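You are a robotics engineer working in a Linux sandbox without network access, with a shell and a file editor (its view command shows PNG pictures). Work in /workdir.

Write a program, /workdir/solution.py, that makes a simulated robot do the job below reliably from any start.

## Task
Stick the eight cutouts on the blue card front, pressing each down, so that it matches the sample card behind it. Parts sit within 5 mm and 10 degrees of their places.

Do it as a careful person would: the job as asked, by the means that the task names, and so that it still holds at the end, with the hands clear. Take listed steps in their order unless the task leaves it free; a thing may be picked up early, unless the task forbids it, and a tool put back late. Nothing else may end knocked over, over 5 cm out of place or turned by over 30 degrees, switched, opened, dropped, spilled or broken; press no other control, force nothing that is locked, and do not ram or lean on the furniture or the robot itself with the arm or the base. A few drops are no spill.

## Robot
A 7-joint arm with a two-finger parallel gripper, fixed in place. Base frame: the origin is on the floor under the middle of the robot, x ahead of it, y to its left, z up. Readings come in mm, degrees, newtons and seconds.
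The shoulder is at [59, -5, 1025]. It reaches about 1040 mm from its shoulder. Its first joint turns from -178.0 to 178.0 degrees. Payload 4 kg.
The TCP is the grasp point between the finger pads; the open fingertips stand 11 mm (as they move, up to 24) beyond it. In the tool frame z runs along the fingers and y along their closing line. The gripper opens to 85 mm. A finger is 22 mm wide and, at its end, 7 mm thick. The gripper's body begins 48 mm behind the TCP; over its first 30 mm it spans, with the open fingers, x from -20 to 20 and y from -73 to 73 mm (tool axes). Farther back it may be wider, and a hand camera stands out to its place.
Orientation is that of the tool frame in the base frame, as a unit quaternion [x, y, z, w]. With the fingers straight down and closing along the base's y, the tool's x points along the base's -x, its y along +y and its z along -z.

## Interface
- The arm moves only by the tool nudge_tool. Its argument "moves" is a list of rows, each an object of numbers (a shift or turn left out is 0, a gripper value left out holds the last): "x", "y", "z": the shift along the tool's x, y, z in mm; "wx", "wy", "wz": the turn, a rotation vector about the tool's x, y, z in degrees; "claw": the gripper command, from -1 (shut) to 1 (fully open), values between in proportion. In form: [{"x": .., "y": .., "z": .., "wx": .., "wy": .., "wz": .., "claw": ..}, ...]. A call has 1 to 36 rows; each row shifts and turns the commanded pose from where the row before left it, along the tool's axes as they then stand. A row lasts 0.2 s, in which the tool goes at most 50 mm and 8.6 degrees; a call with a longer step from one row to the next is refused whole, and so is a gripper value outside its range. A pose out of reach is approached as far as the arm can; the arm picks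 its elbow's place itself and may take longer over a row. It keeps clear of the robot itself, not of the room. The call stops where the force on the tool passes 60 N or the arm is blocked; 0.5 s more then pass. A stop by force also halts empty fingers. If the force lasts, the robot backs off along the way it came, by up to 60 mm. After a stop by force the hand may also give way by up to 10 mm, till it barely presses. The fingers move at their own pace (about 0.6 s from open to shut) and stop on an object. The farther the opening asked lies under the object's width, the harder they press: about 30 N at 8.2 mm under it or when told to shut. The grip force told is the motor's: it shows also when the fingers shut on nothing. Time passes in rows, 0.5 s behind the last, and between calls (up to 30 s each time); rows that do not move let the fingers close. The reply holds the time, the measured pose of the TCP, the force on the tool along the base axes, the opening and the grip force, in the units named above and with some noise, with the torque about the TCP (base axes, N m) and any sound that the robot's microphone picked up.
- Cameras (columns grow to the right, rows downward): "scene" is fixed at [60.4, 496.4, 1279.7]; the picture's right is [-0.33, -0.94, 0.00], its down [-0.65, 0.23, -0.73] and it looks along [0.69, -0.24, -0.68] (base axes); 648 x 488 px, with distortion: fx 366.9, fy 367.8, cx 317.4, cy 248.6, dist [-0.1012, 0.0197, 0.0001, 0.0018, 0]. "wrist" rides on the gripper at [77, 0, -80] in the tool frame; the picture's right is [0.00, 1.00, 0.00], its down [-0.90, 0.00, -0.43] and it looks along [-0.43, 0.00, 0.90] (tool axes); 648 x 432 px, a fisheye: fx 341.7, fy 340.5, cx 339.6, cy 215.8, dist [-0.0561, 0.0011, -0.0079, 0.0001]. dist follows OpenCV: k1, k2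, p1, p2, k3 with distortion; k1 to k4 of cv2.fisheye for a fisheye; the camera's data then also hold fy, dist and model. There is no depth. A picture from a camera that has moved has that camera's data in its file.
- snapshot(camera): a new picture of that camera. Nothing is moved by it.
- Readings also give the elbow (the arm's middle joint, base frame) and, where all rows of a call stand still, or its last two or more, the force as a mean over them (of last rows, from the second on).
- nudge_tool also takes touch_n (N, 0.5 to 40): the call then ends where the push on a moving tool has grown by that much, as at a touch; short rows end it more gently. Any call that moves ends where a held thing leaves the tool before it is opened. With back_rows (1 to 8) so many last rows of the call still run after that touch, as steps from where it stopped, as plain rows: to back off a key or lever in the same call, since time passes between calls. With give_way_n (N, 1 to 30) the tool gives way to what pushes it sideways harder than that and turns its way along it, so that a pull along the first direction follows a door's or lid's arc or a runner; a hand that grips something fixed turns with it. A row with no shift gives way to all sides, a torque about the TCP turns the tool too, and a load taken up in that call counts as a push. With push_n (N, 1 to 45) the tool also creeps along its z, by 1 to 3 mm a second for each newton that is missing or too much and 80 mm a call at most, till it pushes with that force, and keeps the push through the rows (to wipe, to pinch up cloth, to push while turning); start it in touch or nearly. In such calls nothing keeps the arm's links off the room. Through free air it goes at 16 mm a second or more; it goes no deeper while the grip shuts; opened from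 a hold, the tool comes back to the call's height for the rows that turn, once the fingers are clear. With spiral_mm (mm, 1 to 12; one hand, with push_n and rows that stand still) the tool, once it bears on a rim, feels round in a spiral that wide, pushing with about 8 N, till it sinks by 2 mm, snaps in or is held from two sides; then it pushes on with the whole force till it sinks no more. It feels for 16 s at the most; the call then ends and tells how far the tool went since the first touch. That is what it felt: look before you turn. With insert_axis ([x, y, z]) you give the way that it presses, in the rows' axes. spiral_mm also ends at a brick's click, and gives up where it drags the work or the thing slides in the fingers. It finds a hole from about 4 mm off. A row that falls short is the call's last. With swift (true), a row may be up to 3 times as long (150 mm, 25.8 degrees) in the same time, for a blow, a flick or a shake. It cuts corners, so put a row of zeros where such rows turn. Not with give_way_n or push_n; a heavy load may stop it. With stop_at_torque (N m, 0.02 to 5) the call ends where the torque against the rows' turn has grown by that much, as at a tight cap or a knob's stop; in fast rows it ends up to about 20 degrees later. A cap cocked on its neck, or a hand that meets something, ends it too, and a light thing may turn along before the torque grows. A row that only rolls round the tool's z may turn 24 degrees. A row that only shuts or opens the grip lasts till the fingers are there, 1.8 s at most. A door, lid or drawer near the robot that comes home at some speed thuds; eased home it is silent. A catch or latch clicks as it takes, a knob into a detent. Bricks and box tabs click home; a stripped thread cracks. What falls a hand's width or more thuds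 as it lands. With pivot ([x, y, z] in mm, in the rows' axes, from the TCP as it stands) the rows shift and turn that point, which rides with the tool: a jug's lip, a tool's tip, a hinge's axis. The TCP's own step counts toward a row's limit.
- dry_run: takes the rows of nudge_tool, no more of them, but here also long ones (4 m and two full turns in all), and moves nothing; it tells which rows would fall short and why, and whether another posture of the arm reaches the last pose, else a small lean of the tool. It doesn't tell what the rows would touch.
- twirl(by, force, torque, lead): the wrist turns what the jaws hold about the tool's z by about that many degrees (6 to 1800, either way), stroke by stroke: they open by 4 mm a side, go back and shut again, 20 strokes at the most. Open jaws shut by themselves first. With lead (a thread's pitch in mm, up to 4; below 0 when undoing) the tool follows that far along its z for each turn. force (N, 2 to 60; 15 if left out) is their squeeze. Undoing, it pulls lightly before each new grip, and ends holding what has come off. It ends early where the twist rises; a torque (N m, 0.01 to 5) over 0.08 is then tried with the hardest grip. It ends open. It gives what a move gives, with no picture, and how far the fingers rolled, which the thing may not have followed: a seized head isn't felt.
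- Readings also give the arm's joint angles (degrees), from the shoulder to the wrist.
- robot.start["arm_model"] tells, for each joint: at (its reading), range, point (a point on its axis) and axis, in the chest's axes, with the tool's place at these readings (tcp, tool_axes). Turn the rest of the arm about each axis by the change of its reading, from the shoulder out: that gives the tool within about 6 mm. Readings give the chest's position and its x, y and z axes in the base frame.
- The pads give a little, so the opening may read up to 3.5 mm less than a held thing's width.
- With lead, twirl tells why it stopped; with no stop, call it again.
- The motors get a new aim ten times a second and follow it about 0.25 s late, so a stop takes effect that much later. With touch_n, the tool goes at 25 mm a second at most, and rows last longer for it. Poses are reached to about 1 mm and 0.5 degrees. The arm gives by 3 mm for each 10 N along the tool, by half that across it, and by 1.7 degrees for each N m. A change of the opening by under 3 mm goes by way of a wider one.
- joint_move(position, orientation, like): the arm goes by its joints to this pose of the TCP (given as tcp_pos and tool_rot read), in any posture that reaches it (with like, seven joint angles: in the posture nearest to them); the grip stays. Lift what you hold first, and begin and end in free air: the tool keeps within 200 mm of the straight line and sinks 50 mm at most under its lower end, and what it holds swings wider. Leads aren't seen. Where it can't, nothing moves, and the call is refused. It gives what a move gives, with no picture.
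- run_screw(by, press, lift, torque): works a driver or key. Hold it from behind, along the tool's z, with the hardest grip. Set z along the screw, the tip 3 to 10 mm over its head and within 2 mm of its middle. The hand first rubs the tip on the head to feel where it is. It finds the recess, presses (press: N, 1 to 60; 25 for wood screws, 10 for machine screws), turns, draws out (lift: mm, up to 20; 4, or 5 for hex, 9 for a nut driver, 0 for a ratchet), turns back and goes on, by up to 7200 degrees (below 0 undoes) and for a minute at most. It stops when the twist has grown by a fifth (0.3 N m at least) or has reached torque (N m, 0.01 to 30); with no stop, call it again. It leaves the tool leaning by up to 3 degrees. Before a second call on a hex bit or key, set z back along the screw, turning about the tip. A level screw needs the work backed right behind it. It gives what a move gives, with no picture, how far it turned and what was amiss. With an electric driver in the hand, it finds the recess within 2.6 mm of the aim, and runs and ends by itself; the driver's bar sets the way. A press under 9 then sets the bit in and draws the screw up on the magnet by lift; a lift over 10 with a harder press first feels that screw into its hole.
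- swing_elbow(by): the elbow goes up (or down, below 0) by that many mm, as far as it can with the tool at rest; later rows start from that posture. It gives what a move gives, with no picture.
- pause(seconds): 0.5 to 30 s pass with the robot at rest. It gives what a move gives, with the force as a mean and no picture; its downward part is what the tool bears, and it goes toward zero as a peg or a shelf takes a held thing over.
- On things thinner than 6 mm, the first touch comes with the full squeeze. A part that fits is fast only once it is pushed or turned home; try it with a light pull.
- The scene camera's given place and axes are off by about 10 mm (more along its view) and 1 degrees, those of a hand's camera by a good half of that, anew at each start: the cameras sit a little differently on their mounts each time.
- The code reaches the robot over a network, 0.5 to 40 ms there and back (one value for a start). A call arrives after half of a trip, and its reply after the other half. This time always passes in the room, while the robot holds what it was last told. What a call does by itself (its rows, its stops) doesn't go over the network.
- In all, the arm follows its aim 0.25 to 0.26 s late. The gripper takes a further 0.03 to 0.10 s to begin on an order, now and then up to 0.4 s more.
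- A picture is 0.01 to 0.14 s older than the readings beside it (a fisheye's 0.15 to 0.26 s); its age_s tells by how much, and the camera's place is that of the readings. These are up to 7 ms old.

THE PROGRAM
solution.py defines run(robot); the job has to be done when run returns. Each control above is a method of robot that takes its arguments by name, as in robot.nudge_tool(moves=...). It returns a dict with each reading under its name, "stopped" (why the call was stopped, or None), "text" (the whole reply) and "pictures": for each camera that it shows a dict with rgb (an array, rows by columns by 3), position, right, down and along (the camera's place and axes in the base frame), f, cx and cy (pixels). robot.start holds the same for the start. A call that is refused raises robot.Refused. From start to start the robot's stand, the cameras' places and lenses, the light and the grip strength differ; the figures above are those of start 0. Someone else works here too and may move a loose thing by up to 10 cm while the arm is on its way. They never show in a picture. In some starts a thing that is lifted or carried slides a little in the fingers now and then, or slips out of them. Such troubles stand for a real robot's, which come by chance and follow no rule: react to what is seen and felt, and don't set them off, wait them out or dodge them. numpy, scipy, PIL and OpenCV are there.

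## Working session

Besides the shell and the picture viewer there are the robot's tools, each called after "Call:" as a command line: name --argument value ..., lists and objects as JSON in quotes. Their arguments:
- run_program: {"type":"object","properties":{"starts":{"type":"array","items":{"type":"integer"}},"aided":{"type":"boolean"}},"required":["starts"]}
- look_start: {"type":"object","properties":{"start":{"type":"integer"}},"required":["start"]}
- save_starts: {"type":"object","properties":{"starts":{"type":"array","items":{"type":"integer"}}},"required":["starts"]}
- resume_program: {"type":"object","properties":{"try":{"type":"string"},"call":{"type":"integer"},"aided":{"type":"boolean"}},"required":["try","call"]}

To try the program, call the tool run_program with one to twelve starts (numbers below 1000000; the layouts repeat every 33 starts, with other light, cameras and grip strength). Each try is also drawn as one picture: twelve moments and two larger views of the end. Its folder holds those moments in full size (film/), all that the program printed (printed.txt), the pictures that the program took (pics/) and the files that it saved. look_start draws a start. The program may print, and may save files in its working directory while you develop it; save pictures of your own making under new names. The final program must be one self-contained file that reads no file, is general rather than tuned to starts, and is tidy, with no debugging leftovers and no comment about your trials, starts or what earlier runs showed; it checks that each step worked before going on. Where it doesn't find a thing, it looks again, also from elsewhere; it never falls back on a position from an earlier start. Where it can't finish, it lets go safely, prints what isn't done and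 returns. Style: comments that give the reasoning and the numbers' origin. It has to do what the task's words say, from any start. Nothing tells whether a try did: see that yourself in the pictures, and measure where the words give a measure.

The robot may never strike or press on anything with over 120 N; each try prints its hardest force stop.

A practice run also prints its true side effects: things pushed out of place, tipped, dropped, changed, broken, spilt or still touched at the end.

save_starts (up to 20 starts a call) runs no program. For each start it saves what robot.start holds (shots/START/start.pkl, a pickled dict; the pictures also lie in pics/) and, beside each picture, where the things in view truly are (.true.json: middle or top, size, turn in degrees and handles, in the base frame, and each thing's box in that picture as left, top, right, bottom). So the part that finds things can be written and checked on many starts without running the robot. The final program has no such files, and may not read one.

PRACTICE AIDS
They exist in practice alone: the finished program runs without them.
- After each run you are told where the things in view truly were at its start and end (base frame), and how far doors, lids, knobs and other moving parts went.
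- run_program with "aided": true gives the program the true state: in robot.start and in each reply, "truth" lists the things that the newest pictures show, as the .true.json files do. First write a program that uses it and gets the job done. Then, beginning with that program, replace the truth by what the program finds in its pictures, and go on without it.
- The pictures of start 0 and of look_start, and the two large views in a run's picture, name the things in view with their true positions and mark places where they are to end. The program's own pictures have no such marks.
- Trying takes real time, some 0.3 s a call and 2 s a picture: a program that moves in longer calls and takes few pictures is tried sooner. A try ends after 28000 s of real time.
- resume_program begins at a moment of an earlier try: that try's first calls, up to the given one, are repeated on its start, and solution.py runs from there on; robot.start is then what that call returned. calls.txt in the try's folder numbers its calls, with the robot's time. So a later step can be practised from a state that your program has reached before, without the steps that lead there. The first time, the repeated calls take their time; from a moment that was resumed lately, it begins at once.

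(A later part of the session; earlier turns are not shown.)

```bash
cd /workdir/dev; grep -n "seaweed" ../runs/040_start66/dev.txt | head -3; awk '/measure seaweed/{c++} c>=1 && c<=9' ../runs/040_start66/dev.txt | cut -c1-170 | head -60; echo; awk '/measure seashell/{c++} c>=2' ../runs/040_start65/dev.txt | cut -c1-170 | head -36
```

```text
74:434s call 234 log 45 measure seaweed err [ 0.5 -0.1 -0.1 -0.1] tilt 1 true 0 at [280.3  34.3  11.   -0. ]
78:Trying the seaweed again: it slipped out of the fingers.
79:  not recognised seaweed 15 log 46 guess off [-111.9   -6.3   -0.1   -2.2] tilt 0
434s call 234 log 45 measure seaweed err [ 0.5 -0.1 -0.1 -0.1] tilt 1 true 0 at [280.3  34.3  11.   -0. ]
  grip [  0.   -9.5 -93. ] [-138.1    3.     0. ] gap 6 width 14.5
  touch 0 False [ 0.2 -0.4 -0.5] F [-0.6, -0.1, 0.2]
  held 14.9
Trying the seaweed again: it slipped out of the fingers.
  not recognised seaweed 15 log 46 guess off [-111.9   -6.3   -0.1   -2.2] tilt 0
  not recognised seaweed 15 log 46 guess off [-111.9   -6.3   -0.1   -2.2] tilt 0
  fits seaweed False seen [111.    9.2   0.    2.3] true [110.8   9.8   0.1   2.1] card [544.8 361. ] -45.0
472s call 252 log 50 measure seaweed err [ 0.1 -0.4 -0.   0.3] tilt 1 true 0 at [42.6  9.6  6.1  2.3]
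  grip [ -0.4 -17.5 -93. ] [-135.7    0.     0. ] gap 2.5 width 14.5
  touch 0 True [ 0.3 -0.1  5. ] F [-1.1, -0.3, -0.2]
Trying the seaweed again: a finger met something beside it.
  fits seaweed False seen [111.    9.3   0.    2.5] true [110.6   9.4   0.1   2.1] card [545.3 361.2] -45.0
488s call 262 log 52 measure seaweed err [ 0.4 -0.4 -0.1  0.3] tilt 0 true 0 at [42.7  9.3  6.1  2.4]
  grip [ -0.4 -17.5 -93. ] [-135.7    0.     0. ] gap 2.5 width 14.5
  touch 0 True [0.3 0.  4.9] F [0.3, 0.8, 1.1]
Trying the seaweed again: a finger met something beside it.
  fits seaweed False seen [111.    9.3   0.    2.5] true [110.4   9.6   0.1   2.2] card [545.3 360.9] -45.1
505s call 272 log 54 measure seaweed err [ 0.6 -0.3 -0.   0.3] tilt 1 true 0 at [42.7  9.5  6.1  2.4]
  grip [ -0.4 -17.5 -93. ] [-135.7    0.     0. ] gap 2.5 width 14.5
  touch 0 True [0.1 0.  4.9] F [-0.7, 0.8, 0.1]
Trying the seaweed again: a finger met something beside it.
  fits seaweed False seen [111.    9.3   0.    2.5] true [110.4   9.5   0.1   2.1] card [545.4 360.9] -45.0
522s call 282 log 56 measure seaweed err [ 0.6 -0.5 -0.   0.3] tilt 1 true 0 at [42.7  9.2  6.1  2.3]
  grip [  0.    9.5 -93. ] [-135.7    0.     0. ] gap 2.5 width 14.5
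  touch 0 True [ 0.3 -0.1  5.4] F [0.1, 0.6, 0.2]
Trying the seaweed again: a finger met something beside it.
  fits seaweed False seen [110.9   9.3   0.    2.5] true [110.4   9.6   0.1   2. ] card [545.2 360.8] -45.0
539s call 292 log 58 measure seaweed err [ 0.5 -0.4 -0.   0.4] tilt 0 true 0 at [42.6  9.5  6.1  2.4]
  grip [  0.   -9.5 -93. ] [-135.6    0.     0. ] gap 2.5 width 14.5
  touch 0 True [-0.2  0.   5.2] F [-0.8, -1.0, 0.0]
Trying the seaweed again: a finger met something beside it.
  fits seaweed False seen [111.    9.3   0.    2.5] true [110.6   9.6   0.1   2.1] card [545.1 361. ] -45.0
556s call 302 log 60 measure seaweed err [ 0.4 -0.4 -0.   0.4] tilt 1 true 0 at [42.7  9.4  6.1  2.4]
  grip [ -0.4 -17.5 -93. ] [-135.6    0.     0. ] gap 2.5 width 14.5
  touch 0 True [0.3 0.  4.4] F [-0.7, -0.8, 0.9]
Trying the seaweed again: a finger met something beside it.
  fits seaweed False seen [111.    9.3   0.    2.5] true [110.2   9.8   0.1   2.2] card [545.3 360.6] -45.1
573s call 312 log 62 measure seaweed err [ 0.6 -0.5 -0.   0.2] tilt 1 true 0 at [42.6  9.6  6.1  2.3]
  grip [  0.    9.5 -93. ] [-135.8    0.     0. ] gap 2.5 width 14.5
  touch 0 True [-0.2  0.1  5.3] F [-0.7, 0.4, 1.3]
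Trying the seaweed again: a finger met something beside it.
  fits seaweed False seen [111.    9.3   0.    2.5] true [110.6   9.8   0.1   2.1] card [544.9 360.8] -45.0
590s call 322 log 64 measure seaweed err [ 0.3 -0.4  0.1  0.5] tilt 1 true 0 at [42.7  9.7  6.2  2.5]
  grip [  0.   -9.5 -93. ] [-135.5    0.     0. ] gap 2.5 width 14.5
  touch 0 True [ 0.1 -0.6  5.3] F [-1.1, -0.5, 0.1]
Trying the seaweed again: a finger met something beside it.
  fits seaweed False seen [111.    9.2   0.    2.5] true [110.7   9.5   0.1   2. ] card [545.1 361.1] -44.9

995s call 529 log 99 measure seashell err [-0.6  1.   0.2 -1.2] tilt 34 true 30 at [ 68.7 -27.5  10.3   2.7]
  grip [  0.   8. -90.] [-131.7    0.     0. ] gap 6 width 20.4
  touch 0 True [0.  0.7 4.8] F [-0.5, -0.5, 2.0]
Trying the seashell again: a finger met something beside it.
  fits seashell False seen [16.8 18.2  0.   3.3] true [18.  17.  -1.9  4.2] card [544.9 219.5] -45.0
1016s call 539 log 101 measure seashell err [-0.7  1.2  0.  -1.1] tilt 32 true 30 at [ 69.  -27.3  10.1   2.9]
  grip [  0.   8. -90.] [-130.7    0.     0. ] gap 6 width 20.5
  touch 0 True [-0.1 -0.4  4.7] F [-1.1, -0.7, 1.3]
Trying the seashell again: a finger met something beside it.
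  fits seashell False seen [16.7 18.5  0.   2.9] true [17.6 17.2 -1.9  4.1] card [544.9 219. ] -44.9
1036s call 549 log 103 measure seashell err [-0.6  1.4  0.2 -0.7] tilt 34 true 29 at [ 68.7 -27.   10.3   3.2]
  grip [  0.   8. -90.] [-131.6    0.     0. ] gap 6 width 20.3
  touch 0 True [-0.6  0.2  4.6] F [-1.5, -1.2, 0.8]
Trying the seashell again: a finger met something beside it.
  fits seashell False seen [16.7 18.7  0.   3.8] true [17.9 17.1 -1.9  4.1] card [544.8 219.3] -44.9
1056s call 559 log 105 measure seashell err [-0.8  1.6 -0.1  0.1] tilt 31 true 28 at [ 68.7 -26.9  10.    4. ]
  grip [  0.   8. -90.] [-130.    0.    0.] gap 6 width 20.5
  touch 0 True [-0.  -0.1  4.8] F [-0.3, -0.3, 0.4]
Trying the seashell again: a finger met something beside it.
  fits seashell False seen [16.7 18.8  0.   3.4] true [17.4 17.7 -1.9  4.1] card [544.7 219.5] -44.9
1076s call 569 log 107 measure seashell err [-0.1  1.1  0.1 -0.8] tilt 33 true 28 at [ 68.9 -26.8  10.2   3.1]
  grip [  0.   0. -90.] [-131.7    0.     0. ] gap 2.5 width 20.3
  touch 0 True [-0.2  0.5  5.1] F [-0.9, -0.6, 0.4]
Trying the seashell again: a finger met something beside it.
  fits seashell False seen [16.6 18.9  0.   3.1] true [17.1 17.7 -1.9  4.1] card [544.9 219.3] -44.9
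1097s call 579 log 109 measure seashell err [-0.1  1.2 -0.1 -1.1] tilt 31 true 28 at [ 68.7 -26.6  10.    2.8]
  grip [  0.   8. -90.] [-131.4    0.     0. ] gap 6 width 20.4
  touch 0 False [ 1.  -0.7 -0.6] F [-0.3, -0.4, 0.5]
  held 19.9
  hand: seen [1.  1.3 0.8 1.9] true [ 1.6 -0.9 -0.2  0.7] 27 cardz [749.0, 751.0]
  touch 8 True [-0.1  0.4  3.7] F [0.5, 0.5, 0.7]
  fits seashell False seen [-0.3 -3.2  0.   1.5] true [-0.  -3.4  0.1  2.4] card [544.3 219.1] -45.2
1136s call 600 log 112 measure seashell err [ 0.   0.2 -0.3 -0.8] tilt 1 true 0 at [ 51.6 -48.7  11.8   1.4]
  grip [  0.   0. -90.] [-133.8    0.     0. ] gap 6 width 20.3
  touch 0 False [-0.8 -0.2 -0.1] F [1.4, 0.3, -1.0]
  held 19.9
```

View /workdir/runs/040_start66/film.png

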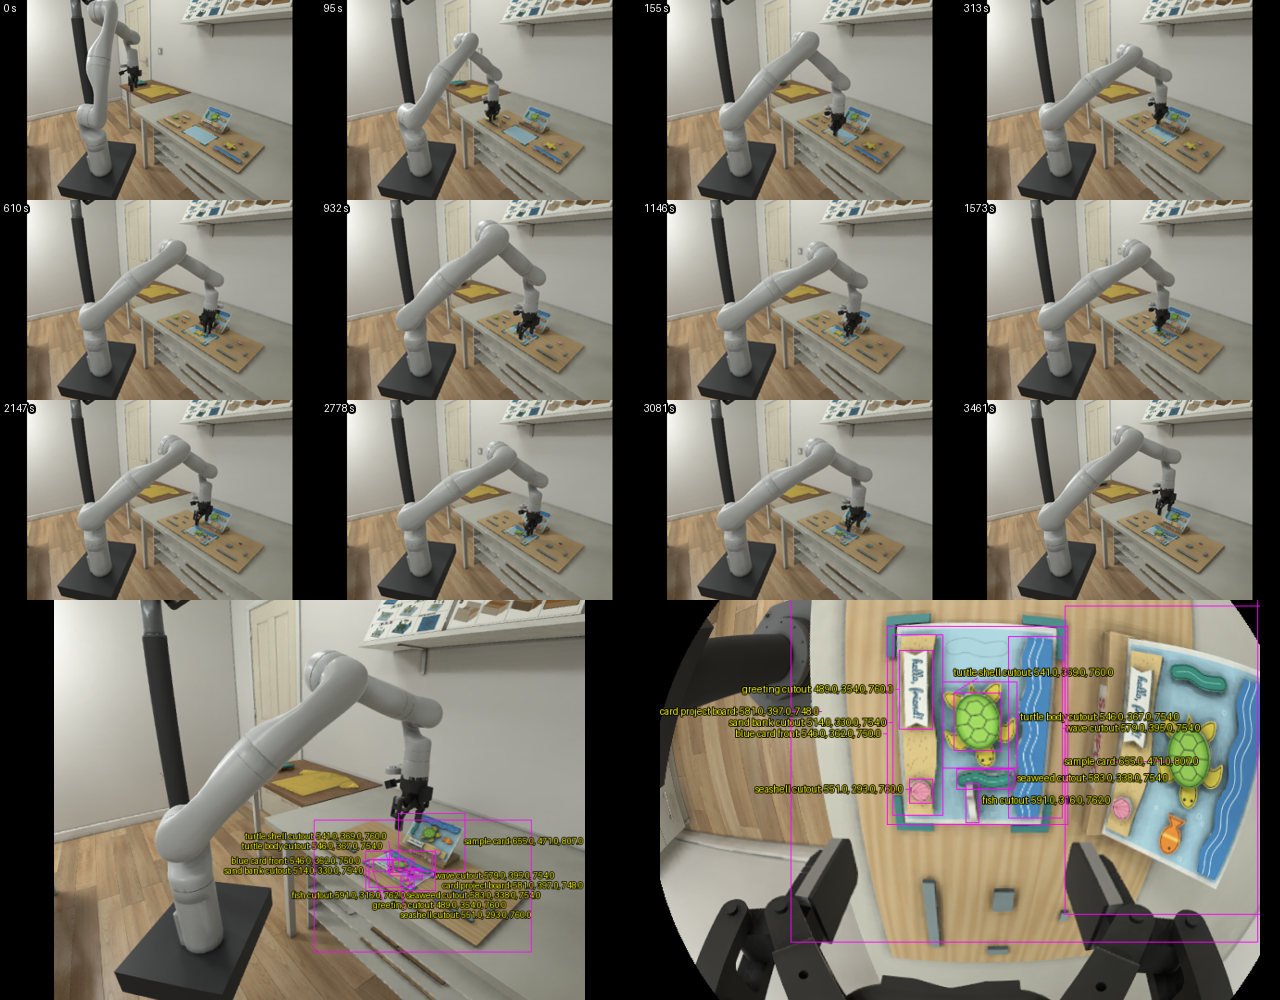

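```bash
cd /workdir; wc -l dev/sol.py; sed -n 1,420p dev/sol.py
```

```text
1130 dev/sol.py
"""Stick the eight cutouts on the blue card front so that it matches the sample card.

The program knows what the card and the cutouts look like, but not where anything is. It
  1. finds the card, feels its height and calibrates the wrist camera on its border,
  2. reads the place of every cutout from the sample card,
  3. lays the cutouts, lower layer first: it measures each where it lies, in the hand and
     after letting go, lays it anew if it is off or has fallen, and presses it down,
  4. checks the finished card and mends what is off.

Lengths are in mm, angles in degrees and forces in N. A pose is a 4 x 4 matrix. A flat thing's
pose is the middle of its top face, with x to the right and y upward in its artwork.
"""
import itertools
from collections import Counter

import cv2
import numpy as np
from numpy.linalg import inv, norm
from scipy import fft, ndimage
from scipy.optimize import least_squares, minimize
from scipy.spatial.transform import Rotation

UP = np.array([0., 0., 1.])
THICK = 6.              # the foam of the cutouts
PAD = 11.               # half the width of a finger
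HOVER = 22.             # height over the grip or the place at which the hand stops to look
CRUISE = 50.            # the TCP's height over the card on its way: 14 mm clear of two layers
SQUEEZE = 7.            # asked under a cutout's width: about 25 N, and a loss shows clearly
PRESS = 12.             # a firm fingertip's push, a tenth of what is allowed
GOOD = 2.5, 5.          # a cutout is laid anew beyond this: half the task's 5 mm and 10 degrees
PASS = 4., 8.           # the task's limits less what the measurement may be off by
FLAT = 5, 5, .01, .01, .01, 10      # the slack of a fit that may only slide and turn on its plane


class Unfinished(Exception):
    """The job can't go on."""


class Mishap(Exception):
    """A step went wrong and has to be done again."""


# ---------------------------------------------------------------- geometry

def frame(x=0, y=0, z=0, rx=0, ry=0, rz=0):
    """The pose with this position and rotation vector."""
    pose = np.eye(4)
    pose[:3, :3] = Rotation.from_rotvec([rx, ry, rz], degrees=True).as_matrix()
    pose[:3, 3] = x, y, z
    return pose


def put(pose, points):
    """Points (x, y) or (x, y, z) of a pose's frame, in the frame around it."""
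    points = np.asarray(points, float)
    return points @ pose[:3, :points.shape[-1]].T + pose[:3, 3]


def yaw(pose):
    return np.degrees(np.arctan2(pose[1, 0], pose[0, 0]))


def level(pose):
    return frame(*pose[:3, 3], rz=yaw(pose))


def raised(pose, height):
    """The pose moved up or down to this height."""
    return frame(z=height - pose[2, 3]) @ pose


def best(results):
    """Of some (score, pose), the one with the highest score."""
    return max(results, key=lambda result: result[0])


def lattice(reach, step):
    """A square of points (x, y) round the origin."""
    row = step * np.arange(-(reach // step), reach // step + 1)
    return np.stack(np.meshgrid(row, row), -1)


# ---------------------------------------------------------------- what the things look like

class Shape:
    """A flat thing: its colour and its outline (anticlockwise).

    inked: a dark line runs just inside the rim.
    white: the top looks like the cut sides, so the rim that shows is partly the lower one.
    """

    def __init__(self, colour, corners, inked=False, white=False):
        self.colour, self.inked, self.white = np.array(colour, float), inked, white
        self.corners = np.array(corners, np.float32)
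        self.area = cv2.contourArea(self.corners)
        self.radius = float(norm(self.corners, axis=1).max())
        loop = np.vstack([self.corners, self.corners[:1]])
        way = np.r_[0, np.cumsum(norm(np.diff(loop, axis=0), axis=1))]
        at = np.linspace(0, way[-1], int(min(200, way[-1])), endpoint=False)
        behind, self.rim, ahead = (
            np.stack([np.interp((at + step) % way[-1], way, c) for c in loop.T], -1)
            for step in (-.8, 0, .8))
        self.normals = (ahead - behind)[:, ::-1] * [1, -1] / norm(ahead - behind, axis=1)[:, None]
        grid = lattice(self.radius, np.sqrt(self.area / 500)).reshape(-1, 2)
        self.inner = grid[self.depth(grid) > 2]

    def depth(self, points):
        """How far inside the outline the points are."""
        points = np.asarray(points)
        return np.reshape([cv2.pointPolygonTest(self.corners, (float(x), float(y)), True)
                           for x, y in points[..., :2].reshape(-1, 2)], points.shape[:-1])


class Cutout(Shape):
    """A shape to be laid, and what is known of it so far.

    grips: (x, y, direction of closing), the best first.
    twofold: it looks the same after half a turn.
    doubts: the turns that the outline leaves in doubt, between which the print has to decide.
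    """

    def __init__(self, name, colour, corners, grips, twofold=False, doubts=(), **looks):
        super().__init__(colour, corners, **looks)
        self.name, self.grips, self.twofold, self.doubts = name, grips, twofold, doubts
        self.strip = self.radius > 50
        self.grain = 1 + self.radius / 100      # of the coarse search: finer for small shapes
        self.pose = None                        # where it was last seen
        self.place = self.model = None          # from the sample: its pose on the card, its print
        self.under = []                         # from the sample: the cutouts that it lies on
        self.pressed = False
        self.failures = Counter()               # of each grip, since the cutout was last lifted


def mirrored(half):
    return half + [(x, -y) for x, y in half[::-1] if y]


def box(length, width):
    return mirrored([(length / 2, width / 2), (-length / 2, width / 2)])


def wavy(middle, height, period, crest):
    return [(x, middle + height * np.cos(2 * np.pi * (x - crest) / period))
            for x in range(78, -79, -3)]


# Outlines are traced from close pictures, to about 0.3 mm; colours are RGB in middling light.
WHITE = np.array([240., 233., 210.])
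BODY = [(35.9, 0), (35.2, 2.5), (33.8, 4.6), (31.4, 6.4), (27.1, 7.8), (23.5, 8.1), (17.6, 6.8),
        (14, 10.6), (16, 12.8), (17.7, 16.5), (17.7, 19.6), (16.4, 22.8), (14.4, 25), (11.8, 26.7),
        (7.5, 27.9), (2.6, 28.7), (-1.1, 28), (-.8, 25.8), (1.4, 23.1), (2.7, 19), (1.4, 17.8),
        (-5, 18.3), (-12, 17.5), (-16, 16.3), (-20, 20.2), (-22.8, 21.5), (-27.2, 22.6),
        (-31, 22.3), (-32.1, 19.8), (-31.4, 15.4), (-29, 10.9), (-26.2, 7.4), (-28, 3.3), (-36, 0)]
WEED = [(.1, -24.5), (2, -23.9), (4, -22.8), (5.9, -19.6), (5.7, -16.1), (4.4, -9.7), (4.5, -5.9),
        (6.9, .9), (7.7, 4.3), (7.9, 7.3), (7.4, 13.1), (5.6, 20.5), (3.3, 23.4)]
FISH = [(17, 0), (15.8, 3.7), (14.3, 5.6), (12.3, 7.2), (8.3, 9.2), (2.6, 9.8), (-2.3, 8.8),
        (-5.9, 6.8), (-9.2, 3.7), (-17, 8.7)]
SEASHELL = [(9.5, 0), (8.9, 3.5), (6.9, 7.1), (3.6, 9.5), (0, 10.2), (-2.5, 9.7), (-5.3, 8.3),
            (-7.9, 5.3), (-9.4, 4.4)]
STRIP_GRIPS = [(x, 0, 90) for x in (0, 25, -25, 50, -50, 66, -66)]


def cutouts():
    return [
        Cutout('sand bank', (240, 206, 133), [(-78, -14), (78, -14)] + wavy(11.5, 2.5, 104, 16.5),
               STRIP_GRIPS),
        Cutout('wave', (88, 145, 186), [(78, 12), (-78, 12)] + wavy(-10, 2, 39, 0)[::-1],
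               STRIP_GRIPS),
        # Head to tail first: on the card its flippers leave no room for a finger.
        Cutout('turtle body', (245, 217, 80), mirrored(BODY), [(0, 0, 0), (2, 0, 90)], inked=True),
        # Held by one bend it lies on the pads at three points; held in the middle it twists.
        Cutout('seaweed', (72, 146, 122), WEED + [(-x, -y) for x, y in WEED],
               [(0, -9.5, -3), (0, 9.5, -3), (0, 0, 90)], inked=True, twofold=True),
        Cutout('fish', (245, 146, 58), mirrored(FISH), [(0, 0, 90), (0, 0, 0), (-14, 0, 90)],
               inked=True),
        Cutout('turtle shell', (166, 214, 91),
               [(23.1 * np.cos(a), 18.2 * np.sin(a)) for a in np.radians(range(0, 360, 10))],
               [(0, 0, 90), (0, 0, 0), (0, 0, 45), (0, 0, 135)],
               inked=True, twofold=True, doubts=(-10, 0, 10)),
        Cutout('greeting', WHITE, mirrored([(27, 0), (31, 9), (-31, 9), (-27, 0)]),
               [(0, 0, 90), (16, 0, 90), (-16, 0, 90), (0, 0, 0)], white=True, doubts=(0, 180)),
        Cutout('seashell', (228, 146, 149), [(-y, x) for x, y in mirrored(SEASHELL)],
               [(0, 0, 0), (0, 0, 90), (0, 0, 45), (0, 0, 135)],
               inked=True, doubts=range(-180, 180, 10))]


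# The card is 178 x 127 mm. Bare, it shows best by its blue face; with cutouts on it, by its white
# border, which is 4.7 mm wide at the short sides (at the long ones the strips hide its inner rim).
FACE = Shape((180, 212, 210), box(178, 127))
BORDER = Shape(WHITE, FACE.corners)
BORDER.inner = FACE.rim - 2 * FACE.normals
SIDES = np.array(list(itertools.product((-1, 1), range(-54, 55, 3))))
BORDER.rim = np.vstack([FACE.rim, SIDES * [84.3, 1]])
BORDER.normals = np.vstack([FACE.normals, SIDES * [-1, 0]])
# Two bars hold each corner of the card; their tops are 1 mm above it.
HOLDERS = [(Shape(WHITE, box(*size)), frame(u * x, v * y, 1)) for u in (-1, 1) for v in (-1, 1)
           for size, x, y in (((33, 8), 81.5, 68.5), ((8, 33), 94, 56))]


# ---------------------------------------------------------------- seeing

def tip(opening):
    """How far the fingertips stand beyond the TCP: they swing on 57 mm links, from 11 to 24 mm."""
    return np.sqrt(57 ** 2 - ((opening - 12) / 2) ** 2) - 32.85


class View:
    """A picture, its camera and what stands in the way in it: the fingers and the sample."""

    def __init__(self, picture, tool=None, opening=None):
        self.lens, self.tool, self.opening = picture, tool, opening
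        self.rgb = np.asarray(picture['rgb'], np.float32)
        self.pose = frame(*picture['position'])
        axes = np.array([picture[axis] for axis in ('right', 'down', 'along')]).T
        self.pose[:3, :3] = Rotation.from_matrix(axes).as_matrix()
        self.tint, self.sample, self.angles = np.ones(3), None, None

    def project(self, points, camera=None):
        camera = self.pose if camera is None else camera
        lens, k = self.lens, self.lens['dist']
        ray = (points - camera[:3, 3]) @ camera[:3, :3]
        aside = np.hypot(ray[..., 0], ray[..., 1]) + 1e-9
        # Beyond 1.1 rad a point is outside either picture, and the lens formulas fold back.
        angle = np.minimum(np.arctan2(aside, ray[..., 2]), 1.1)
        if lens.get('model') == 'fisheye':
            radius = angle * np.polyval([*k[::-1], 1], angle ** 2)
        else:
            radius = np.tan(angle) * np.polyval([k[1], k[0], 1], np.tan(angle) ** 2)
        flat = ray[..., :2] * (radius / aside)[..., None]
        return flat * [lens['f'], lens['fy']] + [lens['cx'], lens['cy']]

    def colours(self, points):
        pixels = self.project(points).astype(np.float32)
        found = cv2.remap(self.rgb, pixels.reshape(len(pixels), -1, 2), None, cv2.INTER_CUBIC,
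                          borderMode=cv2.BORDER_REPLICATE)
        return np.clip(found.reshape(*pixels.shape[:-1], 3), 0, 255)

    def rays(self, pose, points):
        """The camera's place and its rays to the points, in the frame of a pose."""
        eye = put(inv(pose), self.pose[:3, 3])
        return eye, np.moveaxis(put(inv(pose), points) - eye, -1, 0)

    def sees(self, points):
        pixels = self.project(points)
        seen = ((pixels > 1) & (pixels < np.array(self.rgb.shape[1::-1]) - 2)).all(-1)
        if self.tool is not None:
            # The fisheye's picture is a disc.
            seen &= norm(pixels - [self.lens['cx'], self.lens['cy']], axis=-1) < .94 * self.lens['f']
            # A ray is blocked where it crosses the fingers' slab above their tips and outside
            # their gap; their outer side flares toward the knuckles.
            eye, (x, y, z) = self.rays(self.tool, points)
            depth, half = tip(self.opening) + 1 - eye[2], self.opening / 2
            enter, leave = ((eye[0] + side * (PAD + 1)) / np.maximum(-x, 1e-6) for side in (-1, 1))
            leave = np.minimum(np.minimum(leave, 1), depth / np.maximum(z, 1e-6))
            seen &= ~((enter < leave) & (abs(eye[1] + leave * y) > half - 1)
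                      & (abs(eye[1] + enter * y) < half + 12 + 1.5 * (depth - enter * z)))
        if self.sample is not None:
            # The cutouts on the sample must never be taken for loose ones.
            eye, (x, y, z) = self.rays(self.sample, points)
            hit = (THICK - eye[2]) / np.minimum(z, -1e-6)
            seen &= ~((hit < 1) & (abs(eye[0] + hit * x) < 95) & (abs(eye[1] + hit * y) < 70))
        return seen


def colour_match(rgb, colour):
    """1 where a pixel may be this colour, from deep shade to overexposure, falling off to 0."""
    seen, own = np.log(rgb + 10), np.log(colour + 10)
    trust = np.where(rgb > 250, .01, 1)
    gain = np.clip((trust * (seen - own)).sum(-1) / trust.sum(-1), np.log(.2), np.log(1.4))
    off = seen - np.minimum(own + gain[..., None], np.log(265))
    # The most alike of the cutouts' colours are about 0.3 apart in these units.
    return np.exp(-(off ** 2).sum(-1) / (2 * .13 ** 2))


def search(shape, view, plane, reach, turn, grain):
    """The best score and pose of a shape on a plane, within +-reach and +-turn of its origin.

    reach may be a pair for x and y. Half the score is for the colour inside the outline, half
    for edges that run along it.
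    """
    grid = lattice(np.max(reach) + shape.radius + 2 * grain, grain)
    allowed = (abs(grid) <= reach).all(-1).astype(np.uint8)
    points = put(plane, grid)
    rgb = view.colours(points)
    logs = cv2.GaussianBlur(np.log(rgb + 10), (0, 0), .8)
    logs -= .6 * logs.mean(-1, keepdims=True)           # hue counts for more than shade
    slope = np.gradient(logs, axis=1) + 1j * np.gradient(logs, axis=0)
    # Squaring makes light-to-dark and dark-to-light alike; 0.015 is about the wood's grain.
    edges = (slope ** 2).sum(-1) / ((abs(slope) ** 2).sum(-1) + .015 ** 2)
    layers = [colour_match(rgb, shape.colour * view.tint), edges.real, edges.imag]
    size = (fft.next_fast_len(len(grid), real=True),) * 2
    layers = fft.rfft2(np.array(layers, np.float32) * view.sees(points), size)
    steps = int(turn / min(15, np.degrees(2.5 * grain / shape.radius)) + .9)
    results = []
    for angle in np.linspace(-turn, turn, 2 * steps + 1):
        spin = frame(rz=angle)[:2, :2].T
        along = (shape.normals @ spin @ [1, 1j]) ** 2
        stencil = np.zeros((3, *size), np.float32)
        for layer, spots, weights in zip(stencil, (shape.inner, shape.rim, shape.rim),
                                         (1, along.real, along.imag)):
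            column, row = np.round(spots @ spin / grain).astype(int).T
            np.add.at(layer, (-row, -column), weights / len(spots) / 2)
        scores = fft.irfft2((layers * fft.rfft2(stencil)).sum(0), size)
        _, score, _, (column, row) = cv2.minMaxLoc(scores[:len(grid), :len(grid)], allowed)
        results.append((score, plane @ frame(*grid[row, column], rz=angle)))
    return best(results)


class Edges:
    """Where a view shows the rim of a shape, looked for within +-span of a pose."""

    def __init__(self, shape, view, pose, span):
        flat = np.zeros(len(shape.rim))
        rim, out = np.c_[shape.rim, flat], np.c_[shape.normals, flat]
        along = np.cross(UP, out)
        if shape.white:
            rim[((put(inv(pose), view.pose[:3, 3]) - rim) * out).sum(1) > 0, 2] = -THICK
        seen = view.sees(put(pose, rim - out)) & view.sees(put(pose, rim + 1.5 * out))
        inner = put(pose, shape.inner)
        shown = view.sees(inner)
        own = np.median(view.colours(inner[shown]), axis=0) + 1 if shown.any() else shape.colour
        hue = WHITE / norm(WHITE) if shape is BORDER else own / norm(own)

        # The rim is where the colour most quickly gets unlike the thing's own, going outward.
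        steps = np.arange(-span - 2.4, span + 1.01, .2)
        lines = rim[:, None] + steps[:, None] * out[:, None]
        rgb = np.mean([view.colours(put(pose, lines + s * along[:, None])) for s in (-.5, 0, .5)], 0)
        rgb /= norm(own)
        light = rgb @ hue
        unlike = norm(rgb - light[..., None] * hue, axis=-1) - (.1 if shape.inked else .35) * light
        rise = ndimage.gaussian_filter1d(unlike, 2, axis=1, order=1) / .2
        if shape.inked:
            # Wood is much like yellow and orange. The ink, 1.3 mm inside the rim, is a surer mark:
            # a dark groove with the thing's colour on either side.
            inside, ink, outside = (ndimage.shift(light, (0, depth / .2), order=1, mode='nearest')
                                    for depth in (2.1, 1.3, .5))
            rise += ndimage.gaussian_filter1d(np.maximum(np.minimum(inside, outside) - ink, 0), 1.5, axis=1)
        rise *= np.exp(-(steps / span) ** 2 / 2)
        top = rise[:, 2:-2].argmax(1) + 2
        before, peak, after = (rise[np.arange(len(rim)), top + i] for i in (-1, 0, 1))
        offset = steps[top] + .1 * (before - after) / np.minimum(before - 2 * peak + after, -1e-9)
        good = seen & (peak > .012) & (peak > before) & (peak > after)      # 0.012: over the noise

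        def pixels(shift):
            return view.project(put(pose, (rim + shift)[good]))

        across = (pixels(.1 * along) - pixels(0))[:, ::-1] * [1, -1]
        self.across = across / ((pixels(out) - pixels(0)) * across).sum(1)[:, None]
        self.view, self.rim, self.found = view, rim[good], pixels(offset[:, None] * out)
        # A thing that is mostly hidden must not pass as a good fit.
        self.expected = max(seen.sum(), len(rim) * .45)

    def misfit(self, pose, camera=None):
        """How far outside the outline at this pose each piece of rim was seen, in mm."""
        shown = self.view.project(put(pose, self.rim), camera)
        return ((self.found - shown) * self.across).sum(1)


def robust_fit(errors, x, slack, scale):
    """Least squares that discounts errors over scale and ties x to 0 within about slack."""
    for _ in range(4):
        weight = 1 / np.sqrt(1 + (errors(x) / scale) ** 2)
        x = least_squares(lambda x: np.r_[errors(x) * weight, x / slack], x, max_nfev=4).x
    return x


def refine(shape, views, guess, slack, spans=(4, 2.5, 1.5)):
    """The pose that best fits the rim in the views, after the share of the rim that agrees."""
    def errors(x):
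        return np.concatenate([e.misfit(guess @ frame(*x)) for e in edges])

    x = np.zeros(6)
    for span in spans:
        edges = [Edges(shape, view, guess @ frame(*x), span) for view in views]
        x = robust_fit(errors, x, np.array(slack), span / 5)
    return (abs(errors(x)) < .6).sum() / sum(e.expected for e in edges), guess @ frame(*x)


def crossing(views, poses):
    """Where the cameras' rays to the poses' middles cross."""
    eyes = [view.pose[:3, 3] for view in views]
    rays = [pose[:3, 3] - eye for pose, eye in zip(poses, eyes)]
    aside = [np.eye(3) - np.outer(ray, ray) / (ray @ ray) for ray in rays]
    return np.linalg.solve(sum(aside), sum(a @ eye for a, eye in zip(aside, eyes)))


def locate(part, views, plane, reach, turn, slack):
    """Search one or two views for a cutout and fit its rim: the share that agrees, and the pose."""
    # A twofold cutout keeps the nearer of its two turns, so it is never turned round for nothing.
    turn = min(turn, 90) if part.twofold else turn
    poses = [search(part, view, plane, reach, turn, part.grain)[1] for view in views]
    if len(views) > 1:
        poses[0][:3, 3] = crossing(views, poses)
    fits = [refine(part, views, poses[0], slack)]
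    if part.strip:
        # The coarse search hardly tells a wavy side from a straight one.
        fits.append(refine(part, views, poses[0] @ frame(rz=180), slack))
    return best(fits)


def detect(part, views, guess, reach, turn=180):
    """How well (0 if not at all) the views show a cutout near a guess, and its pose."""
    share, pose = locate(part, views, guess, reach, turn, (5, 5, 1, 2, 2, 15))
    if share < .85:
        # After a fall it may lean on something. More freedom always fits a little better.
        leans = [frame(rx=a) for a in (-50, -25, 25, 50)] + [frame(ry=a) for a in (-25, 25)]
        leaning = best(locate(part, views, level(pose) @ lean, 12, 15, (5, 5, 1, 10, 10, 15))
                       for lean in leans)
        share, pose = best([(share, pose), (leaning[0] - .1, leaning[1])])
    inner = put(pose, part.inner)
    inner = inner[views[0].sees(inner)]
    if share < .6 or len(inner) < 10:
        return 0, pose
    colour = np.median(colour_match(views[0].colours(inner), part.colour * views[0].tint))
    return (share + colour if colour > .35 else 0), pose


def print_of(part, view, pose):
    """The fine print on a cutout's face, freed from shading, and where it can be seen."""
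    points = put(pose, lattice(part.radius, .4))
```

```bash
cd /workdir; sed -n 420,800p dev/sol.py
```

```text
    points = put(pose, lattice(part.radius, .4))
    light = np.log(view.colours(points).mean(-1) + 10)
    ink = cv2.GaussianBlur(light, (0, 0), .8) - cv2.GaussianBlur(light, (0, 0), 3)
    return ink, view.sees(points)


def turn_by_print(part, view, pose):
    """How well the print matches the model from the sample, and the pose turned to match it."""
    face = part.depth(lattice(part.radius, .4)) > 1.8

    def unlike(x):                                      # x: two shifts and tens of degrees
        ink, seen = print_of(part, view, pose @ frame(x[0], x[1], rz=10 * x[2]))
        seen &= face
        return -np.corrcoef(ink[seen], part.model[seen])[0, 1] if seen.sum() > 100 else 0

    shifts = lattice(1, 1).reshape(-1, 2)
    first = min(((x, y, turn / 10) for turn in part.doubts for x, y in shifts), key=unlike)
    fit = minimize(unlike, first, method='Nelder-Mead',
                   options=dict(initial_simplex=first + .4 * np.eye(4, 3), xatol=.03, fatol=.002))
    return -fit.fun, pose @ frame(rz=10 * fit.x[2])


def recognise(part, views, guess, reach, turn=180):
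    """A cutout's pose in close views, or None."""
    score, pose = detect(part, views, guess, reach, turn)
    if score and part.doubts:
        # The right turn correlates by over 0.7, wrong ones by about 0.5 at most.
        match, pose = turn_by_print(part, views[0], pose)
        score *= match > .6
    return pose if score else None


def at_height(view, pose, height):
    """The pose slid along the view's line of sight to a known height."""
    ray = pose[:3, 3] - view.pose[:3, 3]
    return frame(*ray * (height - pose[2, 3]) / ray[2]) @ pose


# ---------------------------------------------------------------- moving

def hand(position, angles):
    """The tool's pose. At angles (heading, 0, 0) the fingers point down and close across the
    heading, with the camera behind them; then come pitch and roll."""
    heading, pitch, roll = angles
    return frame(*position, rz=heading) @ frame(rx=roll) @ frame(ry=180 + pitch)


def hull(opening):
    """Points all over the fingers, their knuckles, the gripper's body and the camera."""
    boxes = [((0, 0, 0), (PAD, opening / 2 + 10, tip(opening))),
             ((0, 0, -55), (20, opening / 3 + 45, 25)),
             ((0, 0, -130), (45, 45, 50)),
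             ((77, 0, -80), (25, 25, 20))]
    cube = np.array(list(itertools.product((-1, 0, 1), repeat=3)))
    return np.vstack([middle + cube * half for middle, half in boxes])


class Arm:
    def __init__(self, robot):
        self.robot, self.angles, self.holds, self.asked = robot, np.zeros(3), False, None
        self.shoulder = np.add(robot.start['chest position'], [59, -5, 0])
        self.note(robot.start)

    def note(self, reply):
        """Take in the readings of a reply."""
        self.position, self.opening = np.array(reply['tcp_pos'], float), reply['gripper_width']
        turn = Rotation.from_quat(reply['tool_rot'])
        self.tool = frame(*self.position, *turn.as_rotvec(degrees=True))
        heading, roll, pitch = (turn * Rotation.from_rotvec([0, np.pi, 0])).as_euler('ZXY', True)
        reached = np.array([self.heading(heading, self.position, 180), pitch, roll])
        # A move cut short leaves the aim where the tool is. Else the commanded angles are kept:
        # chasing the last half degree would only work the play in the joints.
        stopped = reply.get('stopped') or ''
        if stopped or abs(reached - self.angles).max() > 1:
            self.angles = reached
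        # With nothing between them the fingers close on to the opening that was asked.
        if self.holds and (self.opening < self.asked + 1.5 or 'left the tool' in stopped):
            self.holds = False
            raise Mishap('it slipped out of the fingers')
        return reply

    def bearing(self, position):
        x, y, _ = position - self.shoulder
        return np.degrees(np.arctan2(y, x))

    def heading(self, wanted, position, limit=150):
        """The nearest heading that the last joint allows there.

        That joint is at its middle when the hand heads for the shoulder. Of its 175 degrees
        either way, 25 are left for what the elbow's swing adds."""
        middle = self.bearing(position) - 180
        return middle + np.clip((wanted - middle + 180) % 360 - 180, -limit, limit)

    def overreach(self, position, angles):
        """The level shift by which a pose is too far out.

        The wrist is 310 mm behind the TCP and gets 730 mm from the shoulder, arm stretched."""
        wrist = put(hand(position, angles), [0, 0, -310]) - self.shoulder
        room = np.sqrt(max(722 ** 2 - wrist[2] ** 2, 0))
        return wrist * [1, 1, 0] * max(1 - room / norm(wrist[:2]), 0)

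    def reaches(self, position, angles):
        return not self.overreach(position, angles).any()

    def unfold(self, position, angles):
        """Go there in the plain elbow-up posture, which heading() and overreach() count on."""
        bearing = self.bearing(position)
        self.note(self.robot.joint_move(
            position=position.tolist(),
            orientation=Rotation.from_matrix(hand(position, angles)[:3, :3]).as_quat().tolist(),
            like=[float(q) for q in (bearing, 35, 0, 70, 0, 75, 180 - bearing + angles[0])]))

    def go(self, position, angles=None, opening=None, step=30., **options):
        """Move in a straight line and come to rest; True if the arm was stopped on the way."""
        angles = self.angles if angles is None else np.array(angles, float)
        shift, turn = position - self.position, angles - self.angles
        count = int(max(norm(shift) / step, abs(turn).sum() / 8)) + 1
        if count > 34:                                  # a call has 36 rows at most
            return (self.go(position - shift / 2, angles - turn / 2, opening, step, **options)
                    or self.go(position, angles, opening, step, **options))
        rows, last = [], hand(self.position, self.angles)
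        for left in np.linspace(1, 0, count + 1)[1:]:
            spot, turned = position - left * shift, angles - left * turn
            goal = hand(spot - self.overreach(spot, turned), turned)
            change, last = inv(last) @ goal, goal
            row = np.r_[change[:3, 3], Rotation.from_matrix(change[:3, :3]).as_rotvec(degrees=True)]
            rows.append(dict(zip(('x', 'y', 'z', 'wx', 'wy', 'wz'), row.tolist())))
        if opening is not None:
            rows[0]['claw'] = opening / 42.5 - 1
        self.angles = angles
        # Two still rows let the arm settle before the moment that the next picture shows.
        reply = self.note(self.robot.nudge_tool(moves=rows + [{'x': 0}] * 2, **options))
        return bool(reply['stopped'])

    def touch(self, position, beyond=0):
        """Creep down to a position and so far beyond it; True if something was met.

        At this pace a stop's delay builds up little force. The play in the joints shifts the hand
        by up to 3 mm as it begins to sink, so it takes aim again on the way."""
        return any(self.go(position + rise * UP, step=1.5, touch_n=4) for rise in (10, 5, -beyond))

    def grip(self, opening, gently=False):
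        """Set the fingers. At full speed they flick a light cutout away, so near one they go in
        the smallest steps that the gripper makes directly."""
        self.asked = opening
        steps = int(abs(opening - self.opening) / 3.1) if gently else 1
        claws = np.linspace(self.opening, opening, max(steps, 1) + 1)[1:] / 42.5 - 1
        self.note(self.robot.nudge_tool(moves=[{'claw': c} for c in claws.clip(-1, 1).tolist()]))

    def push(self, force):
        """Push along the fingers for about two seconds; the force that was felt."""
        reply = self.note(self.robot.nudge_tool(moves=[{'x': 0}] * 10, push_n=force))
        return abs(reply['ft_force'][2])

    def release(self):
        self.holds = False
        self.grip(self.opening + 8, gently=True)


class Grip:
    """Where the hand stands to hold a cutout that lies at a pose.

    way: the pads' middle (x, y) on the cutout and the hand's heading on it.
    pitch: the lean about the closing line. Leaning outward brings the wrist nearer to the
    shoulder and keeps both fingertips at one height.
    """

    def __init__(self, arm, part, pose, way, pitch):
        self.way, self.pitch = way, pitch
        jaw = level(pose @ frame(*way[:2], rz=way[2]))
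        rims = np.vstack([put(inv(jaw) @ pose @ frame(z=z), part.rim) for z in (0, -THICK)])
        _, across, height = rims[abs(rims[:, 0]) < PAD].T
        self.width = np.ptp(across)
        # Squeezed along a slope that is steeper than its diagonal, a cutout tends to rear up.
        slope = np.arcsin(abs(jaw[:3, 1] @ pose[:3, 2]))
        self.skew = max(np.degrees(slope - np.arctan(THICK / self.width)), 0)
        # The fingertips end just over what the cutout lies on, to hold all of its thickness.
        self.jaw = jaw @ frame(0, across.min() + self.width / 2, height.min() + .6)
        self.angles = np.array([arm.heading(yaw(jaw), jaw[:3, 3]), pitch, 0])
        self.short = abs((yaw(jaw) - self.angles[0] + 180) % 360 - 180)
        # A leaning pad holds with its lower corner, so that goes nearer to the middle.
        pad = [-np.clip(.3 * pitch, -5, 5), 0, tip(self.width)]
        self.position = self.jaw[:3, 3] - put(hand((0, 0, 0), self.angles), pad)
        self.position[2] += (PAD - abs(pad[0])) * np.sin(np.radians(abs(pitch)))

    def crowding(self, obstacles, gap):
        """The share of the room that obstacles take from fingers that stand off by gap."""
        # A fingertip is 7 mm thick. An obstacle's outline is known to about 3 mm, so it is blurred.
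        room = put(self.jaw, [(x, side * (self.width / 2 + y)) for side in (-1, 1)
                              for x in np.linspace(-PAD, PAD, 7)
                              for y in np.linspace(1, gap + 7, 4)])
        return sum(np.clip(.5 + shape.depth(put(inv(pose), room)) / 6, 0, 1).mean()
                   for shape, pose in obstacles if pose[2, 3] > self.jaw[2, 3] + 1.5
                   and norm((pose - self.jaw)[:2, 3]) < shape.radius + self.width / 2 + 25)


# ---------------------------------------------------------------- the job

class Job:
    def __init__(self, robot):
        self.robot, self.arm, self.parts = robot, Arm(robot), cutouts()
        self.mount = inv(self.arm.tool) @ View(robot.start['pictures']['wrist']).pose
        self.card = self.sample = None
        # The seat is the card's pose as it lay in its holders; fixtures are given in that frame.
        self.seat, self.fixtures, self.tint = None, [], np.ones(3)

    # ---- getting about and looking

    def clear(self, position, angles, opening=85):
        """Whether the hand keeps off the sample, its two layers of cutouts and its stand."""
        if self.sample is None:
            return True
        x, y, z = put(inv(self.sample) @ hand(position, angles), hull(opening)).T
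        return not ((abs(x) < 105) & (y < 75) & (-150 < z) & (z < 18)).any()

    def allows(self, position, angles):
        return self.arm.reaches(position, angles) and self.clear(position, angles)

    def travel(self, position, angles, opening=None):
        """Go up, across and down; by way of the air over the card if the sample is in between."""
        arm = self.arm
        start, end = (np.r_[spot[:2], max(spot[2], self.card[2, 3] + CRUISE)]
                      for spot in (arm.position, position))
        stopped = start[2] > arm.position[2] + 1 and arm.go(start, step=10)
        if not all(self.clear(*way, max(arm.opening, opening or 0)) for way in
                   zip(np.linspace(start, end, 20), np.linspace(arm.angles, angles, 20))):
            stopped = stopped or arm.go(put(self.card, [0, 0, 150]), (arm.angles + angles) / 2)
        stopped = stopped or arm.go(end, angles, opening)
        if opening is not None and abs(arm.opening - opening) > 3 and not stopped:
            arm.grip(opening)
        if stopped or (end[2] > position[2] + 1 and arm.go(position, angles)):
            raise Mishap('the arm was stopped on its way')

    def vantage(self, point, distance, sight, heading, pitch=0, roll=0):
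        """The TCP's position and angles for a view of a point, leaning outward as reach needs.

        sight is the angle between the line of sight and the fingers; the picture spans from -11
        to 62 degrees, and the fingertips show at 40."""
        heading = self.arm.heading(heading, point)
        outward, sight = np.radians([self.arm.bearing(point) - heading, sight])
        for back, lean in itertools.product((0, 40, 80), range(0, 40, 2)):
            angles = np.array([heading, pitch - lean * np.cos(outward), roll + lean * np.sin(outward)])
            ray = (distance + back) * np.array([-np.sin(sight), 0, np.cos(sight)])
            position = point - put(hand((0, 0, 0), angles), self.mount[:3, 3] + ray)
            if self.allows(position, angles):
                return position, angles
        raise Mishap('there is no place to look from')

    def look(self):
        picture = self.robot.snapshot(camera='wrist')['pictures']['wrist']
        view = View(picture, self.arm.tool, self.arm.opening)
        view.pose, view.angles = view.tool @ self.mount, self.arm.angles
        view.tint, view.sample = self.tint, self.sample
        return view

    def look_at(self, point, distance, sight=16, turn=0, pitch=0, roll=0):
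        """A view with open fingers, heading along the card or turned from that."""
        self.travel(*self.vantage(point, distance, sight, yaw(self.card) + turn, pitch, roll), 85)
        return self.look()

    # ---- the card and the sample

    def room_views(self):
        """The fixed camera's view, then the hand's, from the height at which it started."""
        yield View(self.robot.snapshot(camera='scene')['pictures']['scene'])
        for bearing in (0, 45, -45, 90, -90):
            spot = put(frame(rz=bearing), [450, 0, self.robot.start['tcp_pos'][2]])
            self.arm.unfold(spot, (bearing - 90, 0, 0))
            self.arm.go(spot, opening=85)
            yield self.look()

    def find_card(self):
        """Find the card roughly. Its size tells its distance, so heights of tables are tried."""
        for view in self.room_views():
            score, card = best(search(FACE, view, frame(500, 0, height), 550, 90, 5)
                               for height in range(620, 900, 30))
            if score < .6:
                continue
            # The card's top is the side away from the robot, where the sample stands.
            if card[:3, 1] @ (card[:3, 3] - self.arm.shoulder) < 0:
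                card = card @ frame(rz=180)
            # From afar the height may be 70 mm too low, so the first stop is a high one.
            position, angles = self.vantage(card[:3, 3], 370, 16, yaw(card))
            self.arm.unfold(position, angles)
            self.arm.go(position, angles, 85)
            view = self.look()
            _, card = best(search(FACE, view, card @ frame(z=rise), 150, 20, 3)
                           for rise in range(-60, 121, 10))
            share, card = refine(BORDER, [view], card, (10, 10, 10, 2, 2, 10), (6, 4, 3))
            if share > .6:
                self.card = level(card)
                return
        raise Unfinished('the blue card was not found')

    def upright(self, point):
        """The TCP's position and angles that set the shut fingertips on a point of the card."""
        for lean in range(0, 30, 2):
            angles = np.array([self.arm.heading(yaw(self.card), point), 0, lean])
            position = point - put(hand((0, 0, 0), angles), [0, 0, tip(0)])
            if self.arm.reaches(position + 30 * UP, angles):
                return position, angles
        raise Unfinished('the card is out of reach')

    def feel_card(self, *spots):
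        """Get the card's height by touching these bare spots of it."""
        rises = []
        for spot in spots:
            position, angles = self.upright(put(self.card, spot))
            # The camera, while still uncalibrated, may be 20 mm off in that height.
            self.travel(position + 35 * UP, angles, 0)
            if not self.arm.touch(position, beyond=30):
                raise Mishap('the card was not felt where it was seen')
            rises.append(self.arm.position[2] - position[2])
        self.card = frame(z=np.mean(rises)) @ self.card

    def calibrate(self):
        """Fit the camera's mount and the card's pose to the card's border in several views.

        Turns of the hand tell the mount's offset from the card's, shifts tell its turn, and
        leans and distances tell its depth."""
        edges, colours = [], []
        for x, y, distance, turn, roll in ((0, 0, 200, -180, 0), (-60, 0, 190, -90, 0),
                                           (60, 0, 190, -90, 0), (0, -60, 200, 0, 0),
                                           (0, 20, 200, 0, 30), (0, 60, 300, 0, 0)):
            view = self.look_at(put(self.card, (x, y)), distance, 16, turn, 0, roll)
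            _, seen = best(search(FACE, view, self.card @ frame(z=rise), 40, 5, 2)
                           for rise in range(-20, 21, 5))
            edges.append(Edges(BORDER, view, refine(BORDER, [view], seen, [10] * 6)[1], 1.5))
            face = put(seen, FACE.inner)
            colours.append(view.colours(face[view.sees(face)]))

        def errors(x):
            card, mount = self.card @ frame(x[0], x[1], rz=x[2]), self.mount @ frame(*x[3:])
            return np.concatenate([e.misfit(card, e.view.tool @ mount) for e in edges])

        x = np.zeros(9)
        for scale in (10, .4):
            x = robust_fit(errors, x, 20, scale)
        if (abs(errors(x)) < .6).sum() < .6 * sum(e.expected for e in edges):
            raise Mishap('the views of the card disagree')
        self.card, self.mount = self.card @ frame(x[0], x[1], rz=x[2]), self.mount @ frame(*x[3:])
        # The card's known colour gives the cast of light and camera; clipped pixels don't count.
        colours = np.vstack(colours)
        cast = colours[colours.max(1) <= max(245, np.percentile(colours.max(1), 5))] / FACE.colour
        self.tint = np.median(cast / cast.mean(1, keepdims=True), axis=0)

    def find_sample(self):
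        """Find the card of the same size that leans on its stand behind the blue one."""
        for y, distance, roll in ((60, 300, 0), (120, 300, 25), (120, 360, 10)):
            view = self.look_at(put(self.card, (0, y)), distance, 18, roll=roll)
            planes = [self.card @ frame(0, foot, rx=lean) @ frame(0, 70)
                      for lean in range(30, 76, 5) for foot in range(80, 181, 7)]
            leads = sorted((search(BORDER, view, plane, 40, 0, 2) for plane in planes),
                           key=lambda lead: -lead[0])
            share, sample = best(refine(BORDER, [view], lead, [10] * 6, (6, 4, 3))
                                 for _, lead in leads[:5])
            if share > .6:
                return sample
        raise Mishap('the sample card was not found')

    def read_places(self, view, sample):
        """Read each cutout's layer, place and print from a view; False if one doesn't show."""
        parts = cutouts()
        # Between the two layers' heights, a view from the front shifts a cutout by little. The
        # search stays on the card: the lip of its stand looks much like the sand bank.
        seen = {part: locate(part, [view], sample @ frame(z=1.5 * THICK), (80, 55), 180, FLAT)[1]
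                for part in parts}
        parts.sort(key=lambda part: -part.area)
        for lower, upper in itertools.combinations(parts, 2):
            if lower.depth(put(inv(seen[lower]), seen[upper][:3, 3])) > 0:
                upper.under.append(lower)
                # The lower cutout is known by the colour of what stays uncovered.
                covered = upper.depth(put(inv(seen[upper]) @ seen[lower], lower.inner)) > -1
                lower.inner = lower.inner[~covered]
        for part in parts:
            guess = sample @ raised(inv(sample) @ seen[part], THICK * (1 + len(part.under)))
            share, pose = locate(part, [view], guess, 6, 10, FLAT)
            part.place, part.model = level(inv(sample) @ pose), print_of(part, view, pose)[0]
            # A cutout well out on the border means that another edge was taken for the card's.
            if share < .5 or FACE.depth(put(part.place, part.rim)).min() < 3.5:
                return False
```

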